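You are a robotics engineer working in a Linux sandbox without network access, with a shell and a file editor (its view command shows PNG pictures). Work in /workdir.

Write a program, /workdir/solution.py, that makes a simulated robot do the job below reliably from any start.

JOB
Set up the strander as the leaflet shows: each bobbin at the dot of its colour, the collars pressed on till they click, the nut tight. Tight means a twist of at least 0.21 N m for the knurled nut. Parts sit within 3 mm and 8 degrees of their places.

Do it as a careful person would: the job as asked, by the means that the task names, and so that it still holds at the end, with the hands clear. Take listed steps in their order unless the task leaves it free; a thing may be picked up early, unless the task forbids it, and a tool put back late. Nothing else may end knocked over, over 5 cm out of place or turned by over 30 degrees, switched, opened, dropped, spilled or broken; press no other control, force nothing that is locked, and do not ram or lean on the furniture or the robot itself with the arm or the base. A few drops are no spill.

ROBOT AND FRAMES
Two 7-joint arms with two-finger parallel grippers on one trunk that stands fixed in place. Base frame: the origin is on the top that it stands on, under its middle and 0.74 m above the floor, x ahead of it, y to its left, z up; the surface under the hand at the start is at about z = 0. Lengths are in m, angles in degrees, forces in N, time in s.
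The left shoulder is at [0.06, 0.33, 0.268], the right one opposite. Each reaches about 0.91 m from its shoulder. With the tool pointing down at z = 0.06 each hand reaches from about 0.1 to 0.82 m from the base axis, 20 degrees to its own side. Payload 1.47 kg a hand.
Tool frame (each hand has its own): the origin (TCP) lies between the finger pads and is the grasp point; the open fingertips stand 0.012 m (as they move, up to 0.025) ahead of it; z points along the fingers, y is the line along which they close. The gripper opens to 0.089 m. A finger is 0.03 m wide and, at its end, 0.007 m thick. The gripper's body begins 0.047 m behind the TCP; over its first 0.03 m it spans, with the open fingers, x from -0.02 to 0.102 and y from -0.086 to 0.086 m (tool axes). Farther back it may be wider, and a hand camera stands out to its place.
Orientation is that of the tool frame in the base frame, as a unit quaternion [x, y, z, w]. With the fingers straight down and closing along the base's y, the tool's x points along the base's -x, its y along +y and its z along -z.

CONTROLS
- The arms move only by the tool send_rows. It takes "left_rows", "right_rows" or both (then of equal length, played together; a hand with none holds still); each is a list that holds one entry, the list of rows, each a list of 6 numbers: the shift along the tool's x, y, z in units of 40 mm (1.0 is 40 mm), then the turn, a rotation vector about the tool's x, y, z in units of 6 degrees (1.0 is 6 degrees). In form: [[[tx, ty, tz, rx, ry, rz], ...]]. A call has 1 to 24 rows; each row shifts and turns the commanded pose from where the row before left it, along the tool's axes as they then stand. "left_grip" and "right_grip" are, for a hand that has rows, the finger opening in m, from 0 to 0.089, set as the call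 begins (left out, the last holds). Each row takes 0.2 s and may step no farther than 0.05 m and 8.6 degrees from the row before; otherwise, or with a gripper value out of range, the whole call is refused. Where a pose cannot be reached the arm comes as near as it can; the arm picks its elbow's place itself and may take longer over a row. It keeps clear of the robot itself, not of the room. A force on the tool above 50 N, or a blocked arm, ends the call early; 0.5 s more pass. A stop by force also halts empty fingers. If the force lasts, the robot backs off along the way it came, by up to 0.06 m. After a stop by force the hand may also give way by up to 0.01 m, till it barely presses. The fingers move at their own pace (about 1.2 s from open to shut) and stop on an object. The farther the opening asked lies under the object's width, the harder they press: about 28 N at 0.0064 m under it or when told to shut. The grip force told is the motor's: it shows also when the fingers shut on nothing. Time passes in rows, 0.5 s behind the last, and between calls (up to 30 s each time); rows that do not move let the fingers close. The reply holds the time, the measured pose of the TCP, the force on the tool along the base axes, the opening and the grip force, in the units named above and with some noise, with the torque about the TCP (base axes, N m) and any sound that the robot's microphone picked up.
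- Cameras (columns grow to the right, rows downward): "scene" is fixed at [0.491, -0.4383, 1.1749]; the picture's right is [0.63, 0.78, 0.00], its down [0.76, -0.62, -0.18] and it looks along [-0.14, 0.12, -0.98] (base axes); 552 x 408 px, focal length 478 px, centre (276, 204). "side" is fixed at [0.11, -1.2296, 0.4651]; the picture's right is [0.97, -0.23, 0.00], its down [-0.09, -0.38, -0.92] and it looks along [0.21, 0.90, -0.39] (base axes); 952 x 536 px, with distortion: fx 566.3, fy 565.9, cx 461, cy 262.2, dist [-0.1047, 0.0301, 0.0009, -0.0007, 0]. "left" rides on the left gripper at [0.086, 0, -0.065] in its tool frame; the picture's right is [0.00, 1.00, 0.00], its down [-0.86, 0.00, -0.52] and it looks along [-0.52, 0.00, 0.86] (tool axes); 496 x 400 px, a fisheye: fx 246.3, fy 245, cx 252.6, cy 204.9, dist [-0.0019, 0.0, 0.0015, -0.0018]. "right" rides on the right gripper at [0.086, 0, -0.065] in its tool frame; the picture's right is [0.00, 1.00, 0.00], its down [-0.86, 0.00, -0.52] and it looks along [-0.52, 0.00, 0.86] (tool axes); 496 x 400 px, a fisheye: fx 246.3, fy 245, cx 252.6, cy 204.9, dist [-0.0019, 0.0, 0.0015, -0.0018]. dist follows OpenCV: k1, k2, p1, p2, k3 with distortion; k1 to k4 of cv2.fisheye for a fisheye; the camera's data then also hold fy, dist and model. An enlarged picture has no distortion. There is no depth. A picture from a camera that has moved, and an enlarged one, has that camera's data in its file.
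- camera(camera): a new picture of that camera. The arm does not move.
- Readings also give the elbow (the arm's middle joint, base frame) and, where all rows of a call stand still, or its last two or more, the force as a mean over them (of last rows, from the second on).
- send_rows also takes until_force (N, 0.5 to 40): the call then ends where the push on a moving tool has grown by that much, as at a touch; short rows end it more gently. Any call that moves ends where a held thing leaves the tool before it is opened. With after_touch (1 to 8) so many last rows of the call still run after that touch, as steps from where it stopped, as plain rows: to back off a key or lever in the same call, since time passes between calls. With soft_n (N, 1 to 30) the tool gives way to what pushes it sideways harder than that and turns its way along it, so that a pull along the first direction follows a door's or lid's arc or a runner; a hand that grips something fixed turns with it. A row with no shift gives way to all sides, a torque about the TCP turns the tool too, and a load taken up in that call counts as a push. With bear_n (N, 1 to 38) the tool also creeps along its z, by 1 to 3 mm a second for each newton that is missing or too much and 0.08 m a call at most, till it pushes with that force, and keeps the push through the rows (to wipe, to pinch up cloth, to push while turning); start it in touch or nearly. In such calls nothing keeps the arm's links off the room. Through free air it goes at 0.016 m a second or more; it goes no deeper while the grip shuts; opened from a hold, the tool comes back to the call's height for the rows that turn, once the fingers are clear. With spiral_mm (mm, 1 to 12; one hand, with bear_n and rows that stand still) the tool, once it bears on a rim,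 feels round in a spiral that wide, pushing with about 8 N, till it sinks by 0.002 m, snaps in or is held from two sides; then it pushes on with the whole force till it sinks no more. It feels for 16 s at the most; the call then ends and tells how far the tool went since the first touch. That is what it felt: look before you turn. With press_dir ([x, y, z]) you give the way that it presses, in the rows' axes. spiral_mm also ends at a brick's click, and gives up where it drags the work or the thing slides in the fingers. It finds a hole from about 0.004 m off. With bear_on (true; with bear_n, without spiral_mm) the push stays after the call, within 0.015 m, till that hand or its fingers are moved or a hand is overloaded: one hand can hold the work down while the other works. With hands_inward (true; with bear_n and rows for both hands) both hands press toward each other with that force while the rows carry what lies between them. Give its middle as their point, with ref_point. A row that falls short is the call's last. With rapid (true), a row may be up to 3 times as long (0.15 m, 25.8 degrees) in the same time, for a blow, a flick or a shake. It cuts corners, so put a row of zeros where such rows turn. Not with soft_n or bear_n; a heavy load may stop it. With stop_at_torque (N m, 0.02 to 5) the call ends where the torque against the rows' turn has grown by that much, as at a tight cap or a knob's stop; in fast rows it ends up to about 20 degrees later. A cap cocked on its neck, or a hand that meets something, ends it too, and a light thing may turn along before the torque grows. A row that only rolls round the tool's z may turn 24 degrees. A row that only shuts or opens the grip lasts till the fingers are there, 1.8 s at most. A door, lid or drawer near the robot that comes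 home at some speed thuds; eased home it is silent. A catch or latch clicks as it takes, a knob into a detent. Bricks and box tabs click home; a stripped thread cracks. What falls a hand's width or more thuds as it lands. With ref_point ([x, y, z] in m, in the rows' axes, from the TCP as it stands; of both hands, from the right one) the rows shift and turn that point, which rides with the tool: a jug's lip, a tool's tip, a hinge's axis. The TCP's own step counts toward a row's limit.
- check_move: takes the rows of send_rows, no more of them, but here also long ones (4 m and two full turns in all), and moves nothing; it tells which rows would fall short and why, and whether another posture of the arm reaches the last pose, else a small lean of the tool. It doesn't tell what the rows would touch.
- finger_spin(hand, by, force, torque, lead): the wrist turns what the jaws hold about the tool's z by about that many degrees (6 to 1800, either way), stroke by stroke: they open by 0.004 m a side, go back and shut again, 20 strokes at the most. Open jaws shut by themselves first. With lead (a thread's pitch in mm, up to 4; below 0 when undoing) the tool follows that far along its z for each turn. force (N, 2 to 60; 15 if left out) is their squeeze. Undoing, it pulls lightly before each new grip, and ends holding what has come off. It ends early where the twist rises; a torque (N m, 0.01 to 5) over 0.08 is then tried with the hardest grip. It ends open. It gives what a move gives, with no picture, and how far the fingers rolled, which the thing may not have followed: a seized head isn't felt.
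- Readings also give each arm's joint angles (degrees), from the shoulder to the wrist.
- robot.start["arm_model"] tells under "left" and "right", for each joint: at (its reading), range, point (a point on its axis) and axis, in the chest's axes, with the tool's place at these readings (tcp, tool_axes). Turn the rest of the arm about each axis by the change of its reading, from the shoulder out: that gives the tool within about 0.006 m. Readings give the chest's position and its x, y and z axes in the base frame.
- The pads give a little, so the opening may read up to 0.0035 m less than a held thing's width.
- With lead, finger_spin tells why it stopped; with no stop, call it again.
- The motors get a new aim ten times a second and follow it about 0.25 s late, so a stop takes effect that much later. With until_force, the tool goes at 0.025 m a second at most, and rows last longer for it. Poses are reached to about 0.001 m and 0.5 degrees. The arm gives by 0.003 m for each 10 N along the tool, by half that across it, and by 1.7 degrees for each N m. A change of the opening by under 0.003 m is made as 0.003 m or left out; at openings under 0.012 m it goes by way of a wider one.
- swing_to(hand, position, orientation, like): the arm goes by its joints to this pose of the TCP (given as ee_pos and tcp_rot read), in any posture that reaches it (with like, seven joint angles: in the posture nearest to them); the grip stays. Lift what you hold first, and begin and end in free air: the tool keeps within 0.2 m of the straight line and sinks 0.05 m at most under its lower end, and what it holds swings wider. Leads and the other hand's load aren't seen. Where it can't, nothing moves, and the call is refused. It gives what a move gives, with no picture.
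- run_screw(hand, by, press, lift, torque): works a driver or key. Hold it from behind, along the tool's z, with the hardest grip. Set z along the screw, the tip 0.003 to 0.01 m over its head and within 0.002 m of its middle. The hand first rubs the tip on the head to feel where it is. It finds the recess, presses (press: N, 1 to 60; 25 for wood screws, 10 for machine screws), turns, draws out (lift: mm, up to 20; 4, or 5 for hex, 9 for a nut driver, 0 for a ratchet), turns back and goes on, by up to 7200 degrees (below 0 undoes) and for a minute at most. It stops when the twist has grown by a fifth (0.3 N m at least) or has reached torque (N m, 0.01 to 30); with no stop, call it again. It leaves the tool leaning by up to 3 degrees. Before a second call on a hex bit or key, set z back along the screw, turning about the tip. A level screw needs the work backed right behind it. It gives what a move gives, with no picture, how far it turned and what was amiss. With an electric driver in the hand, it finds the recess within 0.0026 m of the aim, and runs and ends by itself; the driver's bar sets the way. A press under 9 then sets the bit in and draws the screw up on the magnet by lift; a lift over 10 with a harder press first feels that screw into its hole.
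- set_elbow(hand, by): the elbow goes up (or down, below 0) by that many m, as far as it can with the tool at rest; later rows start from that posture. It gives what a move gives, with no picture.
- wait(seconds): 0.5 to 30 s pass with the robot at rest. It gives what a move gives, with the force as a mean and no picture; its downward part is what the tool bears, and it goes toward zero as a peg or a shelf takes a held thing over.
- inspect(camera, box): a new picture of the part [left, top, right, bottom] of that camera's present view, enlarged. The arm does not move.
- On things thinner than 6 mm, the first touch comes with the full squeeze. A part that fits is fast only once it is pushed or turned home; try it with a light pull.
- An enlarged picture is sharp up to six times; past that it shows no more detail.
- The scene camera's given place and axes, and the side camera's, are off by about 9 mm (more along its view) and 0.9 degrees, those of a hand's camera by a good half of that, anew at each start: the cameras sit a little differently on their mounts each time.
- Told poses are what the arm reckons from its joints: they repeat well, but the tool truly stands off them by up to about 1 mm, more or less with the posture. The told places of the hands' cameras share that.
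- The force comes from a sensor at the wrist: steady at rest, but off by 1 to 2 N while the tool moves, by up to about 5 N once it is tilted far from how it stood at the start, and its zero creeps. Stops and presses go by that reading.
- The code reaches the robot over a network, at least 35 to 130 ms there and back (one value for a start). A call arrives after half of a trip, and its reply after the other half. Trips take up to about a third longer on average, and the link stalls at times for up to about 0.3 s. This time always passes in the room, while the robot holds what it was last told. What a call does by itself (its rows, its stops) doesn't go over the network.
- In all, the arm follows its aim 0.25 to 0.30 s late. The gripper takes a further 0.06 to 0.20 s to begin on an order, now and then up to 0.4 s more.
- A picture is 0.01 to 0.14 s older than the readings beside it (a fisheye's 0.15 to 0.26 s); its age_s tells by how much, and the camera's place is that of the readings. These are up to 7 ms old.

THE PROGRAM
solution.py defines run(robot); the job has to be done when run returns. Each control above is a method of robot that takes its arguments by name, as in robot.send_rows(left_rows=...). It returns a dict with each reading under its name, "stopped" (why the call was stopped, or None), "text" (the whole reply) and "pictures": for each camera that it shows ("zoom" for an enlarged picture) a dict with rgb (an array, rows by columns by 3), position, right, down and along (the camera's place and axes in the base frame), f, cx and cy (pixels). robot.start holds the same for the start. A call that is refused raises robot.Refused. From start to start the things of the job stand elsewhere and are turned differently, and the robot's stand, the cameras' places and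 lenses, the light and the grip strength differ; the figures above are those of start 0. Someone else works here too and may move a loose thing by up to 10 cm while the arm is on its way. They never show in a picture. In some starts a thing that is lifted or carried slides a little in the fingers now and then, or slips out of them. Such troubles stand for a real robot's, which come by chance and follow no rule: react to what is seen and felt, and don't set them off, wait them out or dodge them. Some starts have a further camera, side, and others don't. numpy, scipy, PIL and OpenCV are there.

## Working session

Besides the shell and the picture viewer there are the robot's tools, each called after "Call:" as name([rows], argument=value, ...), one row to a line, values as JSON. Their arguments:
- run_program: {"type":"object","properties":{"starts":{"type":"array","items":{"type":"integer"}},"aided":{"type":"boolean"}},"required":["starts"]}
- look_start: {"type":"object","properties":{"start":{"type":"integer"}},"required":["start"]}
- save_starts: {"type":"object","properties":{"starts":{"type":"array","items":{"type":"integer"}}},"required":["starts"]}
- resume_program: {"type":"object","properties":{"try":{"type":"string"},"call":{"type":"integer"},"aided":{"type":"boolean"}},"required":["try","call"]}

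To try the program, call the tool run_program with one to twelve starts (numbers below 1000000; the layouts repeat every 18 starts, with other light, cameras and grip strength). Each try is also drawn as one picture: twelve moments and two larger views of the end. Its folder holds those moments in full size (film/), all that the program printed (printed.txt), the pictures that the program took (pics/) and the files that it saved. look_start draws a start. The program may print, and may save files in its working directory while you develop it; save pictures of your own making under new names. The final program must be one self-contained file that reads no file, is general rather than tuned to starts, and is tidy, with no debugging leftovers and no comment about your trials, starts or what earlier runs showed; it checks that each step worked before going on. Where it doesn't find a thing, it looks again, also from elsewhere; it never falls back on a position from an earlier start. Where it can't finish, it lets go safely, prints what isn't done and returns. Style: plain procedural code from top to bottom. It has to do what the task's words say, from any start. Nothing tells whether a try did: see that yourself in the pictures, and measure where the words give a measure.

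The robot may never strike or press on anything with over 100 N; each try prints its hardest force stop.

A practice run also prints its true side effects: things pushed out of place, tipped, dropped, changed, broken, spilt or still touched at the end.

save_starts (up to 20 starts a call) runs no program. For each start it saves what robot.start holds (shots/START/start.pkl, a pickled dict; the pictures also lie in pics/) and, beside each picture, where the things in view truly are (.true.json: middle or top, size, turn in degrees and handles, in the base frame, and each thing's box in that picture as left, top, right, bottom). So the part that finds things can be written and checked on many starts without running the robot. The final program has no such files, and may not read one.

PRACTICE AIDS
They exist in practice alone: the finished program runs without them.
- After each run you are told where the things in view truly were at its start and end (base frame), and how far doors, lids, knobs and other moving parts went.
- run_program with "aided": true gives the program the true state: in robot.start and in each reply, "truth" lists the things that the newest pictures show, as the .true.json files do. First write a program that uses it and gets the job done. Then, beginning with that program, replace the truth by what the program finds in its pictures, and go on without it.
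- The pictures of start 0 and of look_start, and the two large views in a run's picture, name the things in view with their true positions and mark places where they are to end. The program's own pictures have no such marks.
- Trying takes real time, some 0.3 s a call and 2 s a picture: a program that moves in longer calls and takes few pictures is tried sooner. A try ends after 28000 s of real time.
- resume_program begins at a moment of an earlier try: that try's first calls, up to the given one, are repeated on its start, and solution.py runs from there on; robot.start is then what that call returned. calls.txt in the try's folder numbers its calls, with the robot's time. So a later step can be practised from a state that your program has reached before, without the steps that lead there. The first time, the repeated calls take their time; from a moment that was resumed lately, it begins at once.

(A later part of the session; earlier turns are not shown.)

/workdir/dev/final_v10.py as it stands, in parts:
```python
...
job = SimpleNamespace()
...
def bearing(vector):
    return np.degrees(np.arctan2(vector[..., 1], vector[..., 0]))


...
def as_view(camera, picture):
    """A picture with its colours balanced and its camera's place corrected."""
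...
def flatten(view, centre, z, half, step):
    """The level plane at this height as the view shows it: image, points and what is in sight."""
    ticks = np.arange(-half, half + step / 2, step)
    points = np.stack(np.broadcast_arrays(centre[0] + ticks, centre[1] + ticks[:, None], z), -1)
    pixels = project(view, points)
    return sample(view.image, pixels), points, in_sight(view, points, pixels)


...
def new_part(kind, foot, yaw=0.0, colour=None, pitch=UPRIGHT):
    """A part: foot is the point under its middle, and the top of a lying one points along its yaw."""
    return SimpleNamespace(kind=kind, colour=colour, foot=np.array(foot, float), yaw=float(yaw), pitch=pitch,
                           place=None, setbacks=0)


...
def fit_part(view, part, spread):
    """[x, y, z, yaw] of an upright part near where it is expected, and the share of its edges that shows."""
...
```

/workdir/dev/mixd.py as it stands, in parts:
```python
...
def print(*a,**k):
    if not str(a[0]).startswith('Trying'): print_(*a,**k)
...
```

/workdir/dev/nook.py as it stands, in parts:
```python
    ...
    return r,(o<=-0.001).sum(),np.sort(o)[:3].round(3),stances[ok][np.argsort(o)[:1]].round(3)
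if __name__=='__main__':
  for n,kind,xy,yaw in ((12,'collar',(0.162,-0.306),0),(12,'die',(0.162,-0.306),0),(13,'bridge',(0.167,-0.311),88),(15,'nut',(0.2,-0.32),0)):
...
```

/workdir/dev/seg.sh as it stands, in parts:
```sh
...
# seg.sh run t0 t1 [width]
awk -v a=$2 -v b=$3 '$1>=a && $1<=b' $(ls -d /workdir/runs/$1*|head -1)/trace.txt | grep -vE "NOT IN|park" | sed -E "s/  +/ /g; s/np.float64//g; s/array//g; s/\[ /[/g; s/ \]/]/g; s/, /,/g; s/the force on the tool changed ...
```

View /workdir/pics/dots_050.png

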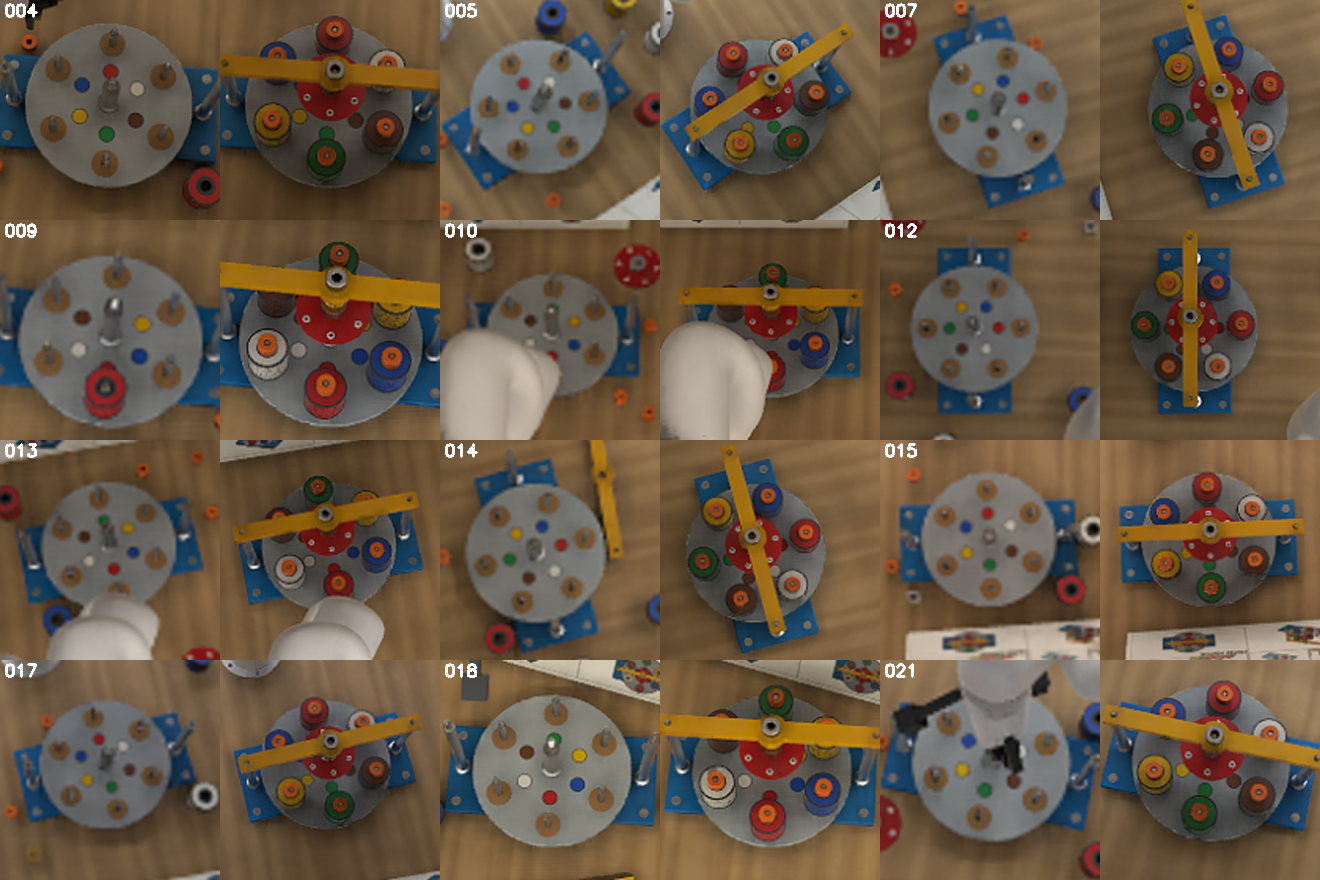

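View /workdir/pics/z1.png

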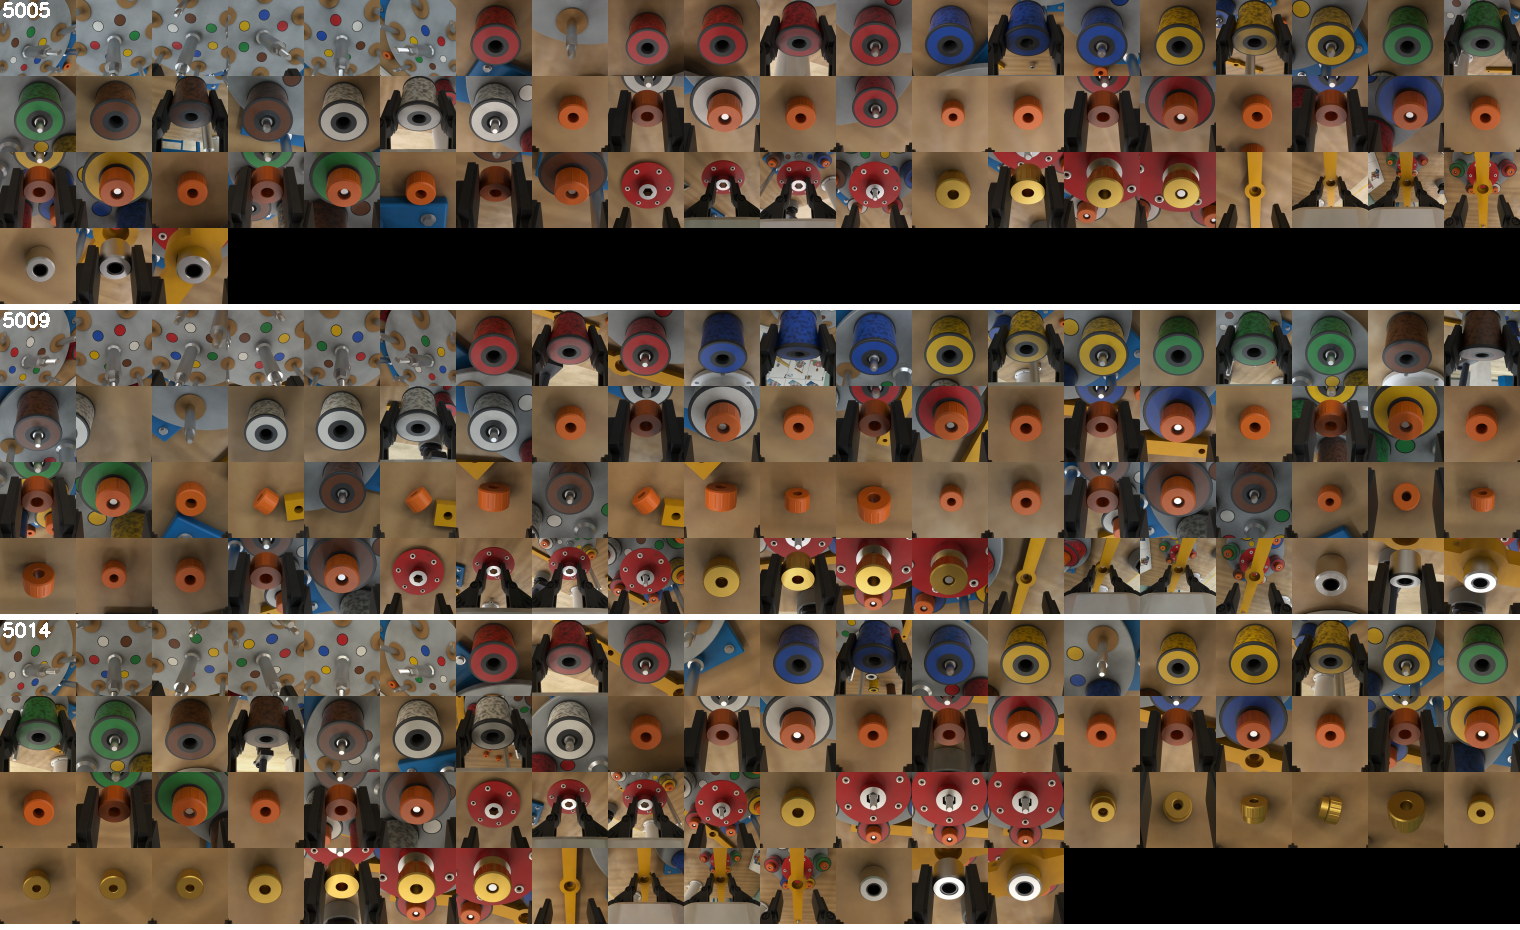

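View /workdir/pics/z2.png

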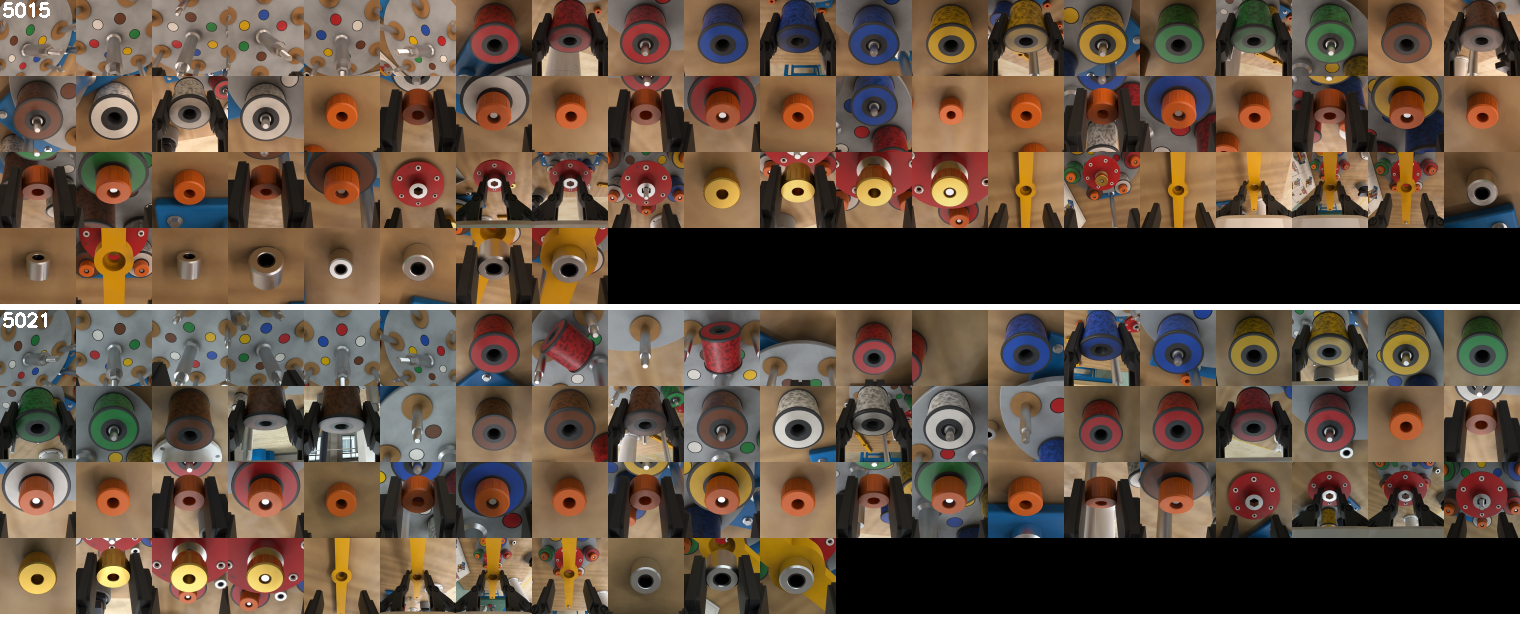

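```bash
cd /workdir
cat > solution.py <<'E'
def run(robot):
    for t in robot.camera(camera="scene")["truth"]:
        print(t["name"], [round(float(v), 3) for v in t["centre"]], "tilt", t.get("tilt"))
E
tail -1 runs/050_start5015/calls.txt; tail -1 runs/050_start5021/calls.txt
```

```text
929 1341.1 s send_rows
1028 1580.3 s send_rows
```

Call:
resume_program(try="050_start5015", call=929, aided=true)

```text
start 5015: the program ran to its end; ended at 1341 s after 1 calls; force stops 0; side effects: none; picture: runs/051_start5015/film.png
truly, at the start (base frame, m): red core bobbin middle [0.421, -0.109, 0.025], turned 103.0 degrees; blue core bobbin middle [0.189, 0.035, 0.025], turned 75.0 degrees; yellow core bobbin middle [0.402, 0.025, 0.025], turned 111.0 degrees; green core bobbin middle [0.338, 0.118, 0.025], turned 165.0 degrees; brown core bobbin middle [0.256, 0.15, 0.025], turned -152.0 degrees; white core bobbin middle [0.316, -0.064, 0.025], turned 167.0 degrees; lay plate middle [0.529, -0.53, 0.009], turned 77.0 degrees; die bridge middle [0.061, -0.591, 0.008], turned -102.0 degrees; closing die middle [0.422, -0.389, 0.011], turned 135.0 degrees; locking collar middle [0.2, -0.382, 0.008], turned 11.0 degrees; locking collar middle [0.338, -0.543, 0.008], turned -155.0 degrees; locking collar middle [0.216, -0.476, 0.008], turned -163.0 degrees; locking collar middle [0.304, -0.471, 0.008], turned -71.0 degrees; locking collar middle [0.366, -0.427, 0.008], turned -137.0 degrees; locking collar middle [0.312, -0.595, 0.008], turned -99.0 degrees; knurled nut middle [0.429, -0.576, 0.011], turned 180.0 degrees
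truly, at the end (base frame, m): red core bobbin middle [0.238, -0.25, 0.065], turned 102.0 degrees; blue core bobbin middle [0.281, -0.326, 0.065], turned 90.0 degrees; yellow core bobbin middle [0.369, -0.326, 0.065], turned 111.0 degrees; green core bobbin middle [0.413, -0.25, 0.065], turned 165.0 degrees; brown core bobbin middle [0.369, -0.174, 0.065], turned -152.0 degrees; white core bobbin middle [0.28, -0.174, 0.065], turned -88.0 degrees; lay plate middle [0.325, -0.25, 0.134], turned 90.0 degrees; die bridge middle [0.325, -0.25, 0.193], turned -90.0 degrees; closing die middle [0.325, -0.25, 0.203], turned -14.0 degrees; locking collar middle [0.413, -0.25, 0.099], turned 10.0 degrees; locking collar middle [0.237, -0.25, 0.099], turned -154.0 degrees; locking collar middle [0.281, -0.326, 0.099], turned -147.0 degrees; locking collar middle [0.369, -0.326, 0.099], turned -60.0 degrees; locking collar middle [0.369, -0.174, 0.099], turned -122.0 degrees; locking collar middle [0.281, -0.174, 0.099], turned -70.0 degrees; knurled nut middle [0.325, -0.25, 0.153], turned 162.0 degrees
red core bobbin [0.238, -0.25, 0.065] tilt 0
blue core bobbin [0.281, -0.326, 0.065] tilt 0
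yellow core bobbin [0.369, -0.326, 0.065] tilt 0
green core bobbin [0.413, -0.25, 0.065] tilt 0
brown core bobbin [0.369, -0.174, 0.065] tilt 0
white core bobbin [0.28, -0.174, 0.065] tilt 0
lay plate [0.325, -0.25, 0.134] tilt 0
die bridge [0.325, -0.25, 0.193] tilt 0
closing die [0.325, -0.25, 0.203] tilt 180
locking collar [0.413, -0.25, 0.099] tilt 0
locking collar [0.237, -0.25, 0.099] tilt 0
locking collar [0.281, -0.326, 0.099] tilt 0
locking collar [0.369, -0.326, 0.099] tilt 0
locking collar [0.369, -0.174, 0.099] tilt 0
locking collar [0.281, -0.174, 0.099] tilt 0
knurled nut [0.325, -0.25, 0.153] tilt 0
```

Call:
resume_program(try="050_start5021", call=1028, aided=true)

```text
start 5021: the program ran to its end; ended at 1580 s after 1 calls; force stops 0; side effects: none; picture: runs/052_start5021/film.png
truly, at the start (base frame, m): red core bobbin middle [0.435, 0.136, 0.025], turned -73.0 degrees; blue core bobbin middle [0.227, 0.098, 0.025], turned -156.0 degrees; yellow core bobbin middle [0.385, 0.263, 0.025], turned 66.0 degrees; green core bobbin middle [0.494, 0.295, 0.025], turned -132.0 degrees; brown core bobbin middle [0.135, 0.247, 0.025], turned -24.0 degrees; white core bobbin middle [0.258, 0.189, 0.025], turned 151.0 degrees; lay plate middle [0.452, -0.21, 0.009], turned -133.0 degrees; die bridge middle [0.232, -0.512, 0.008], turned 105.0 degrees; closing die middle [0.182, -0.113, 0.011], turned 30.0 degrees; locking collar middle [0.231, -0.263, 0.008], turned -77.0 degrees; locking collar middle [0.275, -0.32, 0.008], turned -177.0 degrees; locking collar middle [0.39, -0.496, 0.008], turned -39.0 degrees; locking collar middle [0.321, -0.281, 0.008], turned -148.0 degrees; locking collar middle [0.327, -0.223,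 0.008], turned -148.0 degrees; locking collar middle [0.361, -0.402, 0.008], turned -42.0 degrees; knurled nut middle [0.627, -0.329, 0.011], turned -1.0 degrees
truly, at the end (base frame, m): red core bobbin middle [0.237, -0.051, 0.065], turned 13.0 degrees; blue core bobbin middle [0.281, -0.126, 0.065], turned -156.0 degrees; yellow core bobbin middle [0.369, -0.126, 0.065], turned 65.0 degrees; green core bobbin middle [0.413, -0.05, 0.065], turned -103.0 degrees; brown core bobbin middle [0.37, 0.026, 0.065], turned 75.0 degrees; white core bobbin middle [0.28, 0.026, 0.065], turned 169.0 degrees; lay plate middle [0.325, -0.05, 0.134], turned -150.0 degrees; die bridge middle [0.325, -0.05, 0.193], turned 90.0 degrees; closing die middle [0.325, -0.05, 0.203], turned 45.0 degrees; locking collar middle [0.413, -0.05, 0.099], turned -77.0 degrees; locking collar middle [0.369, -0.126, 0.099], turned -162.0 degrees; locking collar middle [0.237, -0.05, 0.099], turned -40.0 degrees; locking collar middle [0.281, -0.126, 0.099], turned -149.0 degrees; locking collar middle [0.369, 0.026, 0.099], turned -103.0 degrees; locking collar middle [0.281, 0.026, 0.099], turned -43.0 degrees; knurled nut middle [0.325, -0.05, 0.153], turned -18.0 degrees
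red core bobbin [0.237, -0.051, 0.065] tilt 180
blue core bobbin [0.281, -0.126, 0.065] tilt 0
yellow core bobbin [0.369, -0.126, 0.065] tilt 0
green core bobbin [0.413, -0.05, 0.065] tilt 0
brown core bobbin [0.37, 0.026, 0.065] tilt 0
white core bobbin [0.28, 0.026, 0.065] tilt 0
lay plate [0.325, -0.05, 0.134] tilt 0
die bridge [0.325, -0.05, 0.193] tilt 0
closing die [0.325, -0.05, 0.203] tilt 0
locking collar [0.413, -0.05, 0.099] tilt 0
locking collar [0.369, -0.126, 0.099] tilt 0
locking collar [0.237, -0.05, 0.099] tilt 0
locking collar [0.281, -0.126, 0.099] tilt 0
locking collar [0.369, 0.026, 0.099] tilt 0
locking collar [0.281, 0.026, 0.099] tilt 0
knurled nut [0.325, -0.05, 0.153] tilt 0
```

```bash
cd /workdir; cp dev/final_v10.py solution.py
python3 - <<'E'
import glob,re,cv2,numpy as np,json
def zs(d): return sorted(glob.glob(d+'/pics/*_zoom.png'),key=lambda p:int(re.findall(r'/(\d+)_',p)[-1]))
a=zs('runs/050_start5015')[8:]; b=zs('runs/050_start5017')[8:]; c=zs('runs/050_start5021')[8:]
sel=[a[59],a[60],a[63],a[65],a[66],a[67], c[6],c[7],c[9],c[11],c[35],c[37]]
for p in sel: print(p,cv2.imread(p).shape)
t=[cv2.resize(cv2.imread(p),(256,256),interpolation=cv2.INTER_AREA) for p in sel]
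cv2.imwrite('pics/m.png',np.vstack([np.hstack(t[:6]),np.hstack(t[6:])]))
E
```

```text
runs/050_start5015/pics/871_zoom.png (496, 496, 3)
runs/050_start5015/pics/890_zoom.png (496, 496, 3)
runs/050_start5015/pics/911_zoom.png (496, 496, 3)
runs/050_start5015/pics/962_zoom.png (496, 496, 3)
runs/050_start5015/pics/974_zoom.png (496, 496, 3)
runs/050_start5015/pics/983_zoom.png (496, 496, 3)
runs/050_start5021/pics/149_zoom.png (496, 496, 3)
runs/050_start5021/pics/173_zoom.png (496, 496, 3)
runs/050_start5021/pics/185_zoom.png (496, 496, 3)
runs/050_start5021/pics/220_zoom.png (496, 496, 3)
runs/050_start5021/pics/556_zoom.png (496, 496, 3)
runs/050_start5021/pics/577_zoom.png (496, 496, 3)
```

View /workdir/pics/m.png

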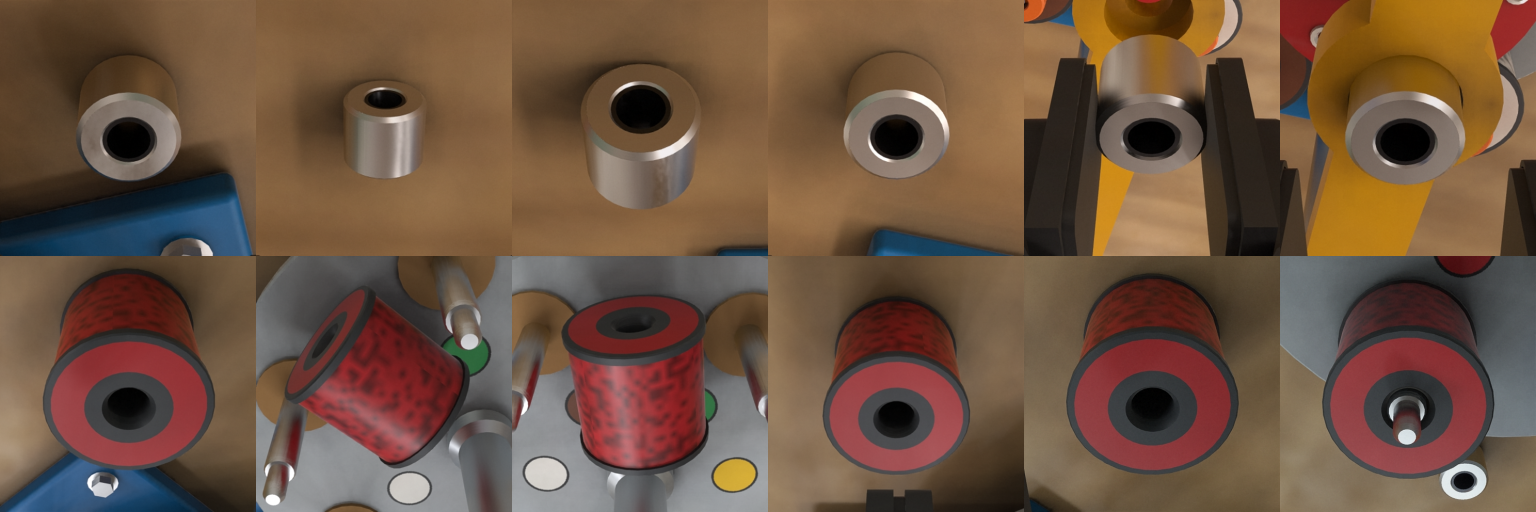

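```bash
cd /workdir; cat > dev/die_rect.py <<'E'
"""rectified top faces of the die from the program's close-ups"""
import glob,re,cv2,json,pickle,sys
exec(open('/workdir/dev/final_v10.py').read())
job.gain={};job.mount={}
def zs(d): return sorted(glob.glob(d+'/pics/*_zoom.png'),key=lambda p:int(re.findall(r'/(\d+)_',p)[-1]))
def load(p):
    j=json.load(open(p[:-4]+'.json')); j['rgb']=cv2.imread(p)[...,::-1]; return as_view('left',j)
def face(p,z0=0.0):
    v=load(p); c=v.position+v.axes[:,2]*(z0+0.0147-v.position[2])/v.axes[2,2]
    ray=v.axes@np.r_[(np.array(v.image.shape[1::-1])/2-v.centre)/v.focal,1]; c=v.position+ray*(z0+0.0147-v.position[2])/ray[2]
    part=new_part('die',[c[0],c[1],z0]); fit,share=fit_part(v,part,(0.002,0.002,0.001))
    im,pts,_=flatten(v,fit,fit[2]+0.021,0.0135,0.0001)
    M=cv2.getRotationMatrix2D((135,135),bearing(v.position-fit[:3])-90,1)
    return cv2.warpAffine(im,M,im.shape[1::-1]),share
if __name__=='__main__':
    P=['runs/050_start5015/pics/871_zoom.png']+[zs(d)[-3] for d in sorted(glob.glob('runs/050_*')) if '5015' not in d][:7]
    a=zs('runs/050_start5015')[8:]; P+=[a[64],a[65]]
    t=[]
    for p in P:
        im,s=face(p); im=np.uint8(np.clip(255*(im/255)**0.6,0,255))[...,::-1].copy(); cv2.putText(im,p.split('start')[1][:13],(2,12),0,0.45,(0,255,0),1); t.append(im)
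    cv2.imwrite('pics/m.png',np.vstack([np.hstack(t[:5]),np.hstack(t[5:])]))
E
OMP_NUM_THREADS=1 python3 dev/die_rect.py
```

```text
(no output)
```

View /workdir/pics/m.png

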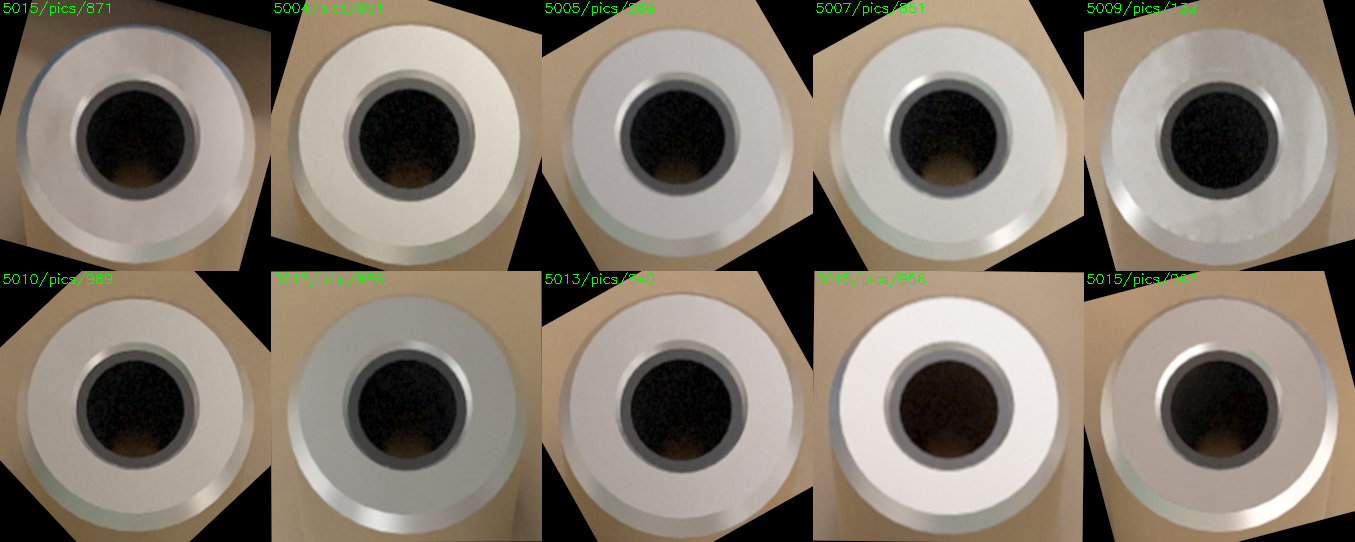

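```bash
cd /workdir
for d in runs/*/; do f=$d/trace.txt; [ -f $f ] || continue; if grep -q "plan_righting" $f; then echo "== $d"; grep -nE "held thing left|plan_righting|does not click|strays_in \('[a-z ]*', \[\[" $f | grep -v "SETBACK in \(mount\|take\|find\)" | sed -E "s/  +/ /g; s/np.float64//g; s/array//g; s/ F \[.*w / w /; s/J \[[^]]*\]//; s/the held thing left.*/SLIP/; s/, 'cost.*//" | cut -c1-150 | head -9; fi; done 2>/dev/null | head -120
```

```text
== runs/021_start2/
130: 198.4 strays_in ('red bobbin', [[0.429, 0.149, 0.0]])
145: 217.3 plan_righting ('red bobbin', ([0.4282, 0.1526, 0. ]), 90, 118, 'left'
168: 269.0 send_ l 17 [ 0.4885 0.3108 0.1147 68.092 52.4324] w the measured one']
169: 269.0 SETBACK in set_down the left hand was stopped in row 15 (left hand): SLIP
177: 275.4 strays_in ('red bobbin', [[0.453, 0.181, 0.0]])
190: 289.2 plan_righting ('red bobbin', ([0.4572, 0.1871, 0. ]), 90, 70, 'left'
215: 322.8 strays_in ('red bobbin', [[0.417, 0.145, 0.0]])
228: 339.1 plan_righting ('red bobbin', ([ 0.4215, 0.1468, -0. ]), 90, 22, 'left'
== runs/021_start5/
174: 250.8 strays_in ('blue bobbin', [[0.208, 0.399, 0.0]])
190: 270.1 plan_righting ('blue bobbin', ([0.2068, 0.402 , 0. ]), 90, 296, 'left'
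263: 362.6 strays_in ('yellow bobbin', [[0.375, 0.132, 0.038]])
455: 613.8 strays_in ('white bobbin', [[0.155, 0.51, 0.0]])
646: 934.8 strays_in ('nut', [[0.164, -0.298, 0.0], [0.39, -0.164, 0.0]])
708:1061.8 plan_righting ('nut', ([ 0.3496, -0.3265, 0. ]), 180, 420, 'left'
751:1130.6 plan_righting ('nut', ([ 0.3479, -0.3247, 0. ]), 180, 480, 'right'
790:1203.7 plan_righting ('nut', ([ 0.3509, -0.3503, 0. ]), 90, 120, 'right'
878:1359.0 strays_in ('nut', [[0.164, -0.299, 0.0]])
== runs/022_start12/
195: 270.1 strays_in ('collar', [[0.282, -0.345, 0.038]])
247: 349.1 strays_in ('die', [[0.382, -0.161, 0.038]])
276: 396.3 strays_in ('die', [[0.225, -0.341, 0.0], [0.279, -0.345, 0.038]])
327: 477.9 strays_in ('die', [[0.28, -0.152, 0.038]])
362: 533.0 strays_in ('die', [[-0.023, -0.312, 0.0], [-0.019, -0.342, 0.0], [0.265, -0.336, 0.038]])
499: 694.4 strays_in ('die', [[0.238, -0.264, 0.038], [0.282, -0.338, 0.038]])
620: 863.4 strays_in ('die', [[0.242, -0.265, 0.038], [0.372, -0.337, 0.038]])
730:1016.1 strays_in ('nut', [[0.218, -0.334, 0.0], [0.374, -0.342, 0.038], [0.278, -0.346, 0.038]])
950:1351.1 strays_in ('blue bobbin', [[0.186, -0.102, 0.0]])
== runs/022_start7/
201: 274.8 strays_in ('collar', [[0.416, 0.036, 0.038], [0.38, -0.038, 0.038], [0.302, -0.034, 0.038]])
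282: 409.3 strays_in ('die', [[0.379, -0.04, 0.038]])
322: 474.7 strays_in ('die', [[0.121, 0.166, 0.0], [0.091, 0.166, 0.0]])
440: 642.9 strays_in ('die', [[0.471, -0.614, 0.0], [0.253, -0.602, 0.0], [0.393, -0.614, 0.0], [0.343, -0.614, 0.0], [0.429, -0.614, 0.0], [0.283, -0
505: 763.3 plan_righting ('die', ([ 0.3084, -0.6094, 0. ]), 90, 180, 'right'
539: 805.5 plan_righting ('die', ([ 0.3092, -0.6086, 0. ]), 90, 0, 'right'
579: 864.1 plan_righting ('die', ([ 0.3082, -0.6132, 0. ]), 90, 269, 'right'
== runs/022_start9/
138: 214.6 strays_in ('collar', [[0.378, 0.158, 0.038], [0.298, 0.166, 0.038]])
249: 369.1 strays_in ('collar', [[0.298, 0.163, 0.038], [0.38, 0.159, 0.038]])
332: 501.9 strays_in ('die', [[0.382, 0.161, 0.038]])
362: 551.8 strays_in ('die', [[0.226, 0.519, 0.0]])
395: 606.2 strays_in ('die', [[0.06, -0.025, 0.0], [0.06, 0.019, 0.0], [0.266, 0.163, 0.038]])
453: 691.8 send_ l 2 [ 0.239 -0.0872 0.1019 -59.7457 0.1565] w the measured one']
606: 896.6 strays_in ('nut', [[0.59, -0.051, 0.0], [0.784, -0.021, 0.0], [0.352, 0.081, 0.0], [0.384, 0.165, 0.038]])
624: 932.3 plan_righting ('nut', ([ 0.5918, -0.0512, 0. ]), 90, 254, 'right'
708:1052.0 send_ l 3 [ 0.4451 0.4162 0.1062 15.1742 -0.0151] w the measured one']
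== runs/024_start14/
121: 190.5 send_ l 11 [ 0.4122 0.2054 0.1678 -13.3264 0.2543] w the measured one']
131: 197.1 strays_in ('red bobbin', [[0.484, 0.213, 0.0]])
153: 220.6 plan_righting ('red bobbin', ([0.4895, 0.2116, 0. ]), 90, 173, 'right'
328: 448.2 strays_in ('yellow bobbin', [[0.271, 0.477, 0.0]])
== runs/024_start4/
360: 449.3 send_ l 1 [ 0.3804 0.3015 0.108 0.1148 -0.2293] w the measured one']
369: 455.1 strays_in ('white bobbin', [[0.382, 0.25, 0.0]])
391: 477.2 plan_righting ('white bobbin', ([0.3835, 0.2486, 0. ]), 90, 96, 'left'
664: 782.1 send_ r 12 [ 0.3522 -0.1934 0.1346 7.3385 -0.1144] w the measured one']
779: 936.9 send_ r 21 [ 0.3073 -0.1214 0.2595 29.8768 -9.7081] w the measured one']
787: 941.2 strays_in ('collar', [[0.349, 0.083, 0.038], [0.283, 0.045, 0.038]])
988:1228.1 strays_in ('collar', [[0.343, 0.1, 0.038]])
1019:1276.1 strays_in ('collar', [[0.339, 0.084, 0.038]])
1048:1322.1 strays_in ('collar', [[0.349, 0.086, 0.038], [0.225, 0.118, 0.038]])
== runs/025_start27/
227: 314.0 strays_in ('blue bobbin', [[0.216, 0.483, 0.0]])
256: 347.8 plan_righting ('blue bobbin', ([ 0.2172, 0.4844, -0. ]), 90, 6, 'left'
282: 393.8 strays_in ('blue bobbin', [[0.227, 0.476, 0.0]])
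294: 407.3 plan_righting ('blue bobbin', ([0.2289, 0.4739, 0. ]), 90, 6, 'left'
314: 433.2 plan_righting ('blue bobbin', ([0.2429, 0.4585, 0. ]), 90, 366, 'left'
423: 561.3 strays_in ('yellow bobbin', [[0.278, -0.22, 0.0]])
441: 589.2 strays_in ('yellow bobbin', [[0.286, -0.22, 0.0]])
492: 653.6 strays_in ('yellow bobbin', [[0.512, 0.361, 0.0]])
513: 675.9 plan_righting ('yellow bobbin', ([0.526 , 0.3609, 0. ]), 90, -6, 'left'
== runs/025_start28/
138: 206.9 strays_in ('red bobbin', [[0.499, -0.156, 0.0]])
158: 232.1 strays_in ('red bobbin', [[0.34, 0.403, 0.0]])
419: 566.8 strays_in ('green bobbin', [[0.519, 0.044, 0.0]])
440: 586.2 plan_righting ('green bobbin', ([ 0.5272, 0.0431, -0. ]), 90, 183, 'right'
639: 828.1 plan_righting ('brown bobbin', ([0.4084, 0.2092, 0. ]), 90, 100, 'left'
829:1079.5 strays_in ('collar', [[0.327, -0.034, 0.038], [0.355, 0.152, 0.012], [0.305, 0.152, 0.012], [0.281, -0.004, 0.038]])
== runs/025_start29/
211: 296.0 strays_in ('blue bobbin', [[0.369, -0.385, 0.012]])
376: 488.7 strays_in ('yellow bobbin', [[0.432, -0.126, 0.0]])
396: 509.7 plan_righting ('yellow bobbin', ([ 0.4224, -0.1298, 0. ]), 90, 86, 'right'
456: 586.0 send_ r 2 [0.5018 0.1501 0.1068 0. 0. ] w the measured one']
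500: 639.0 send_ r 2 [ 0.5098 0.1378 0.1058 104.6321 0.1608] w the measured one']
741: 940.1 send_ l 5 [ 0.3198 -0.0599 0.2475 239.8939 10.4475] w the measured one']
851:1071.4 strays_in ('collar', [[0.41, -0.299, 0.038], [0.354, -0.217, 0.038], [0.23, -0.191, 0.038]])
1052:1297.7 strays_in ('collar', [[0.42, -0.313, 0.038], [0.35, -0.217, 0.038], [0.23, -0.187, 0.038], [0.284, -0.255, 0.038]])
1074:1319.0 plan_righting ('collar', ([ 0.4214, -0.3145, 0.038 ]), 90, 307, 'right'
== runs/025_start34/
154: 225.7 strays_in ('blue bobbin', [[0.369, 0.111, 0.012]])
210: 291.3 strays_in ('blue bobbin', [[0.293, 0.224, 0.038], [0.363, 0.394, 0.012]])
234: 313.9 plan_righting ('blue bobbin', ([0.2988, 0.221 , 0.038 ]), 90, -34, 'left'
254: 336.3 plan_righting ('blue bobbin', ([0.2991, 0.2204, 0.038 ]), 90, -34, 'left'
272: 355.3 plan_righting ('blue bobbin', ([0.2992, 0.2203, 0.038 ]), 90, -34, 'left'
== runs/032_start123/
1110:1533.5 send_ r 17 [ 0.2795 -0.0465 0.1532 59.8449 -0.0993] w the measured one']
1119:1539.3 strays_in ('die', [[0.218, -0.096, 0.0], [0.426, -0.088, 0.012]])
1143:1565.4 plan_righting ('die', ([ 0.2202, -0.0938, 0. ]), 90, 44, 'right'
== runs/033_start219/
874:1202.7 strays_in ('die', [[0.26, 0.369, 0.012]])
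926:1279.0 plan_righting ('die', ([0.2636, 0.3629, 0.012 ]), 90, 86, 'left'
949:1305.1 plan_righting ('die', ([0.2583, 0.3677, 0.012 ]), 90, 90, 'left'
976:1333.0 plan_righting ('die', ([0.2628, 0.3658, 0.012 ]), 90, 28, 'left'
1003:1363.6 plan_righting ('die', ([0.2584, 0.3677, 0.012 ]), 90, 90, 'left'
1029:1391.6 plan_righting ('die', ([0.2621, 0.3655, 0.012 ]), 90, 28, 'left'
1063:1432.7 plan_righting ('die', ([0.2584, 0.3678, 0.012 ]), 90, 89, 'left'
== runs/033_start227/
155: 234.1 strays_in ('blue bobbin', [[0.368, -0.384, 0.012]])
658: 781.0 send_ r 18 [ 0.2622 -0.3753 0.2307 -60.2256 -10.1711] w the measured one']
668: 787.5 strays_in ('collar', [[0.214, -0.351, 0.0], [0.282, -0.257, 0.038]])
702: 824.5 plan_righting ('collar', ([ 0.2137, -0.3508, -0. ]), 90, 176, 'left'
815: 949.9 strays_in ('collar', [[0.212, -0.363, 0.0]])
828: 962.4 plan_righting ('collar', ([ 0.2131, -0.3619, 0. ]), 90, -4, 'left'
865:1009.1 strays_in ('collar', [[0.213, -0.372, 0.0], [0.281, -0.258, 0.038]])
877:1019.8 plan_righting ('collar', ([ 0.2127, -0.3715, 0. ]), 90, -4, 'left'
913:1064.4 strays_in ('collar', [[0.211, -0.379, 0.0], [0.281, -0.257, 0.038]])
== runs/039_start112/
34: 176.7 plan_righting ('die', ([ 0.4323, -0.1169, 0. ]), 180, 300, 'right'
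138: 289.1 plan_righting ('die', ([ 0.2, -0.1, 0. ]), 90, 300, 'right'
```

```bash
cd /workdir; cmp solution.py dev/final_v10.py && echo same; wc -l src/*.py; grep -n "^def " src/c_room.py src/f_work.py src/d_plan.py src/e_learn.py
```

```text
same
  159 src/a_head.py
  197 src/b_see.py
  324 src/c_room.py
  347 src/d_plan.py
  182 src/e_learn.py
  592 src/f_work.py
 1801 total
src/c_room.py:3:def column(centre, radius, top):
src/c_room.py:8:def block(centre, yaw, along, across, top):
src/c_room.py:13:def spindle(number):
src/c_room.py:17:def part_frames(part, places=None):
src/c_room.py:25:def stature(part):
src/c_room.py:29:def part_bodies(part):
src/c_room.py:43:def floor_at(points):
src/c_room.py:49:def fixed_bodies():
src/c_room.py:70:def hide(seen, view, points, bodies, margin=0.004):
src/c_room.py:86:def strander_in(view):
src/c_room.py:104:def dot_places(centre, yaw):
src/c_room.py:108:def dots_in(view):
src/c_room.py:125:def find_leaflet(views):
src/c_room.py:158:def note_bench(view):
src/c_room.py:166:def on_bench(points):
src/c_room.py:173:def wall_body():
src/c_room.py:184:def new_part(kind, foot, yaw=0.0, colour=None, pitch=UPRIGHT):
src/c_room.py:190:def name_of(part):
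src/c_room.py:194:def is_round(part):
src/c_room.py:198:def same_place(part, another):
src/c_room.py:202:def peaks(score, points, least, spacing):
src/c_room.py:211:def parts_in(view, centre, half):
src/c_room.py:264:def fit_part(view, part, spread):
src/c_room.py:276:def fit_pose(view, part, spread):
src/c_room.py:288:def pose_in(view, part):
src/c_room.py:307:def strays_in(view, centre, wanted):
src/f_work.py:3:def upright_grips(kind):
src/f_work.py:17:def side_grips(kind):
src/f_work.py:30:def grips_for(part):
src/f_work.py:34:def holding(part, grips, turn=0):
src/f_work.py:42:def grip_on(frame, hand):
src/f_work.py:48:def headroom(part):
src/f_work.py:56:def wide_open(part):
src/f_work.py:60:def grip_costs(hand, part, prices, maps, grips=None):
src/f_work.py:65:def however_turned(costs, kind):
src/f_work.py:71:def gap_to(part, hand):
src/f_work.py:76:def free_spots(part, heights):
src/f_work.py:89:def plan(parts, seat):
src/f_work.py:116:def plan_righting(part):
src/f_work.py:138:def find(seat):
src/f_work.py:169:def part_close_up(hand, kind, frame):
src/f_work.py:175:def measure(hand, part, spread):
src/f_work.py:185:def grasp(hand, part, stance):
src/f_work.py:196:def hold(hand, part):
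src/f_work.py:203:def take(hand, part, costs):
src/f_work.py:232:def touch_stances(point):
src/f_work.py:239:def slide_out(part):
src/f_work.py:275:def check_grip():
src/f_work.py:306:def bear_down(hand, force, rows=(STILL,) * 3, **options):
src/f_work.py:313:def lower(hand, home, force=5):
src/f_work.py:322:def slide_on(hand, seat, home):
src/f_work.py:335:def carry(goal):
src/f_work.py:345:def release(goal):
src/f_work.py:352:def set_down(spot):
src/f_work.py:363:def put_on(seat):
src/f_work.py:382:def is_seated(hand, seat, sunk=0.0):
src/f_work.py:389:def turning(hand, stances):
src/f_work.py:394:def press_home(hand, collar):
src/f_work.py:414:def reach_for(seat, dearest):
src/f_work.py:428:def pull_at(collar):
src/f_work.py:443:def tighten(nut):
src/f_work.py:458:def fill(seat):
src/f_work.py:482:def mount(seat):
src/f_work.py:491:def recover():
src/f_work.py:516:def new_seat(kind, place, yaw=0.0, colour=None):
src/f_work.py:522:def seats_by_step():
src/f_work.py:531:def prepare():
src/f_work.py:541:def assemble():
src/f_work.py:559:def withdraw():
src/f_work.py:576:def run(robot):
src/d_plan.py:3:def other(hand):
src/d_plan.py:7:def raised(stances, rise):
src/d_plan.py:11:def fingertip(opening):
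src/d_plan.py:16:def hand_points(opening):
src/d_plan.py:31:def part_points(kind):
src/d_plan.py:40:def arm_shape(hand, stances):
src/d_plan.py:69:def arm_room(arm):
src/d_plan.py:76:def cells_of(points):
src/d_plan.py:80:def height_maps(hand, without=None):
src/d_plan.py:95:def overlap(heights, points):
src/d_plan.py:101:def stance_costs(hand, stances, prices, opening, rise, maps):
src/d_plan.py:121:def route(hand, start, goal, load, maps):
src/d_plan.py:159:def call(control, **arguments):
src/d_plan.py:165:def tool(hand):
src/d_plan.py:170:def jaws(hand):
src/d_plan.py:174:def force_on(hand):
src/d_plan.py:178:def rows_along(start, stances, stride, sweep=8):
src/d_plan.py:191:def send(hand, rows, **options):
src/d_plan.py:195:def move(hand, stances, stride=0.04, **options):
src/d_plan.py:211:def glide(hand, stances, within=0.002):
src/d_plan.py:226:def lift(hand, z):
src/d_plan.py:233:def set_jaws(hand, opening):
src/d_plan.py:237:def in_reach(hand, stances):
src/d_plan.py:243:def elbow_strays(hand, by):
src/d_plan.py:247:def follow(hand, way):
src/d_plan.py:261:def ways_to(hand, stances, costs, rise, maps, load=NO_LOAD):
src/d_plan.py:269:def go_to_best(hand, stances, costs, rise, maps, load=NO_LOAD):
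src/d_plan.py:280:def resting_stances(hand, azimuth, radii, maps):
src/d_plan.py:290:def unwind(hand):
src/d_plan.py:308:def park(hand):
src/d_plan.py:318:def take_picture(camera):
src/d_plan.py:323:def close_up(hand, point, radius):
src/d_plan.py:337:def look_stances(point, distance, slant=15):
src/d_plan.py:344:def look_costs(hand, stances, maps, heading=None):
src/e_learn.py:3:def get_bearings():
src/e_learn.py:31:def rebalance(hand, views):
src/e_learn.py:43:def calibrate(hand):
src/e_learn.py:84:def spindles_by_colour():
src/e_learn.py:95:def note_parts(view, centre):
src/e_learn.py:109:def like(part):
src/e_learn.py:114:def strike_off(part):
src/e_learn.py:118:def take_stock():
src/e_learn.py:127:def hover(point, distance, slant=15, heading=None, preferred=HANDS):
src/e_learn.py:147:def look_at(point, distance, **wishes):
src/e_learn.py:153:def examine(part):
src/e_learn.py:167:def search(wanted, point):
src/e_learn.py:177:def lookouts():
```

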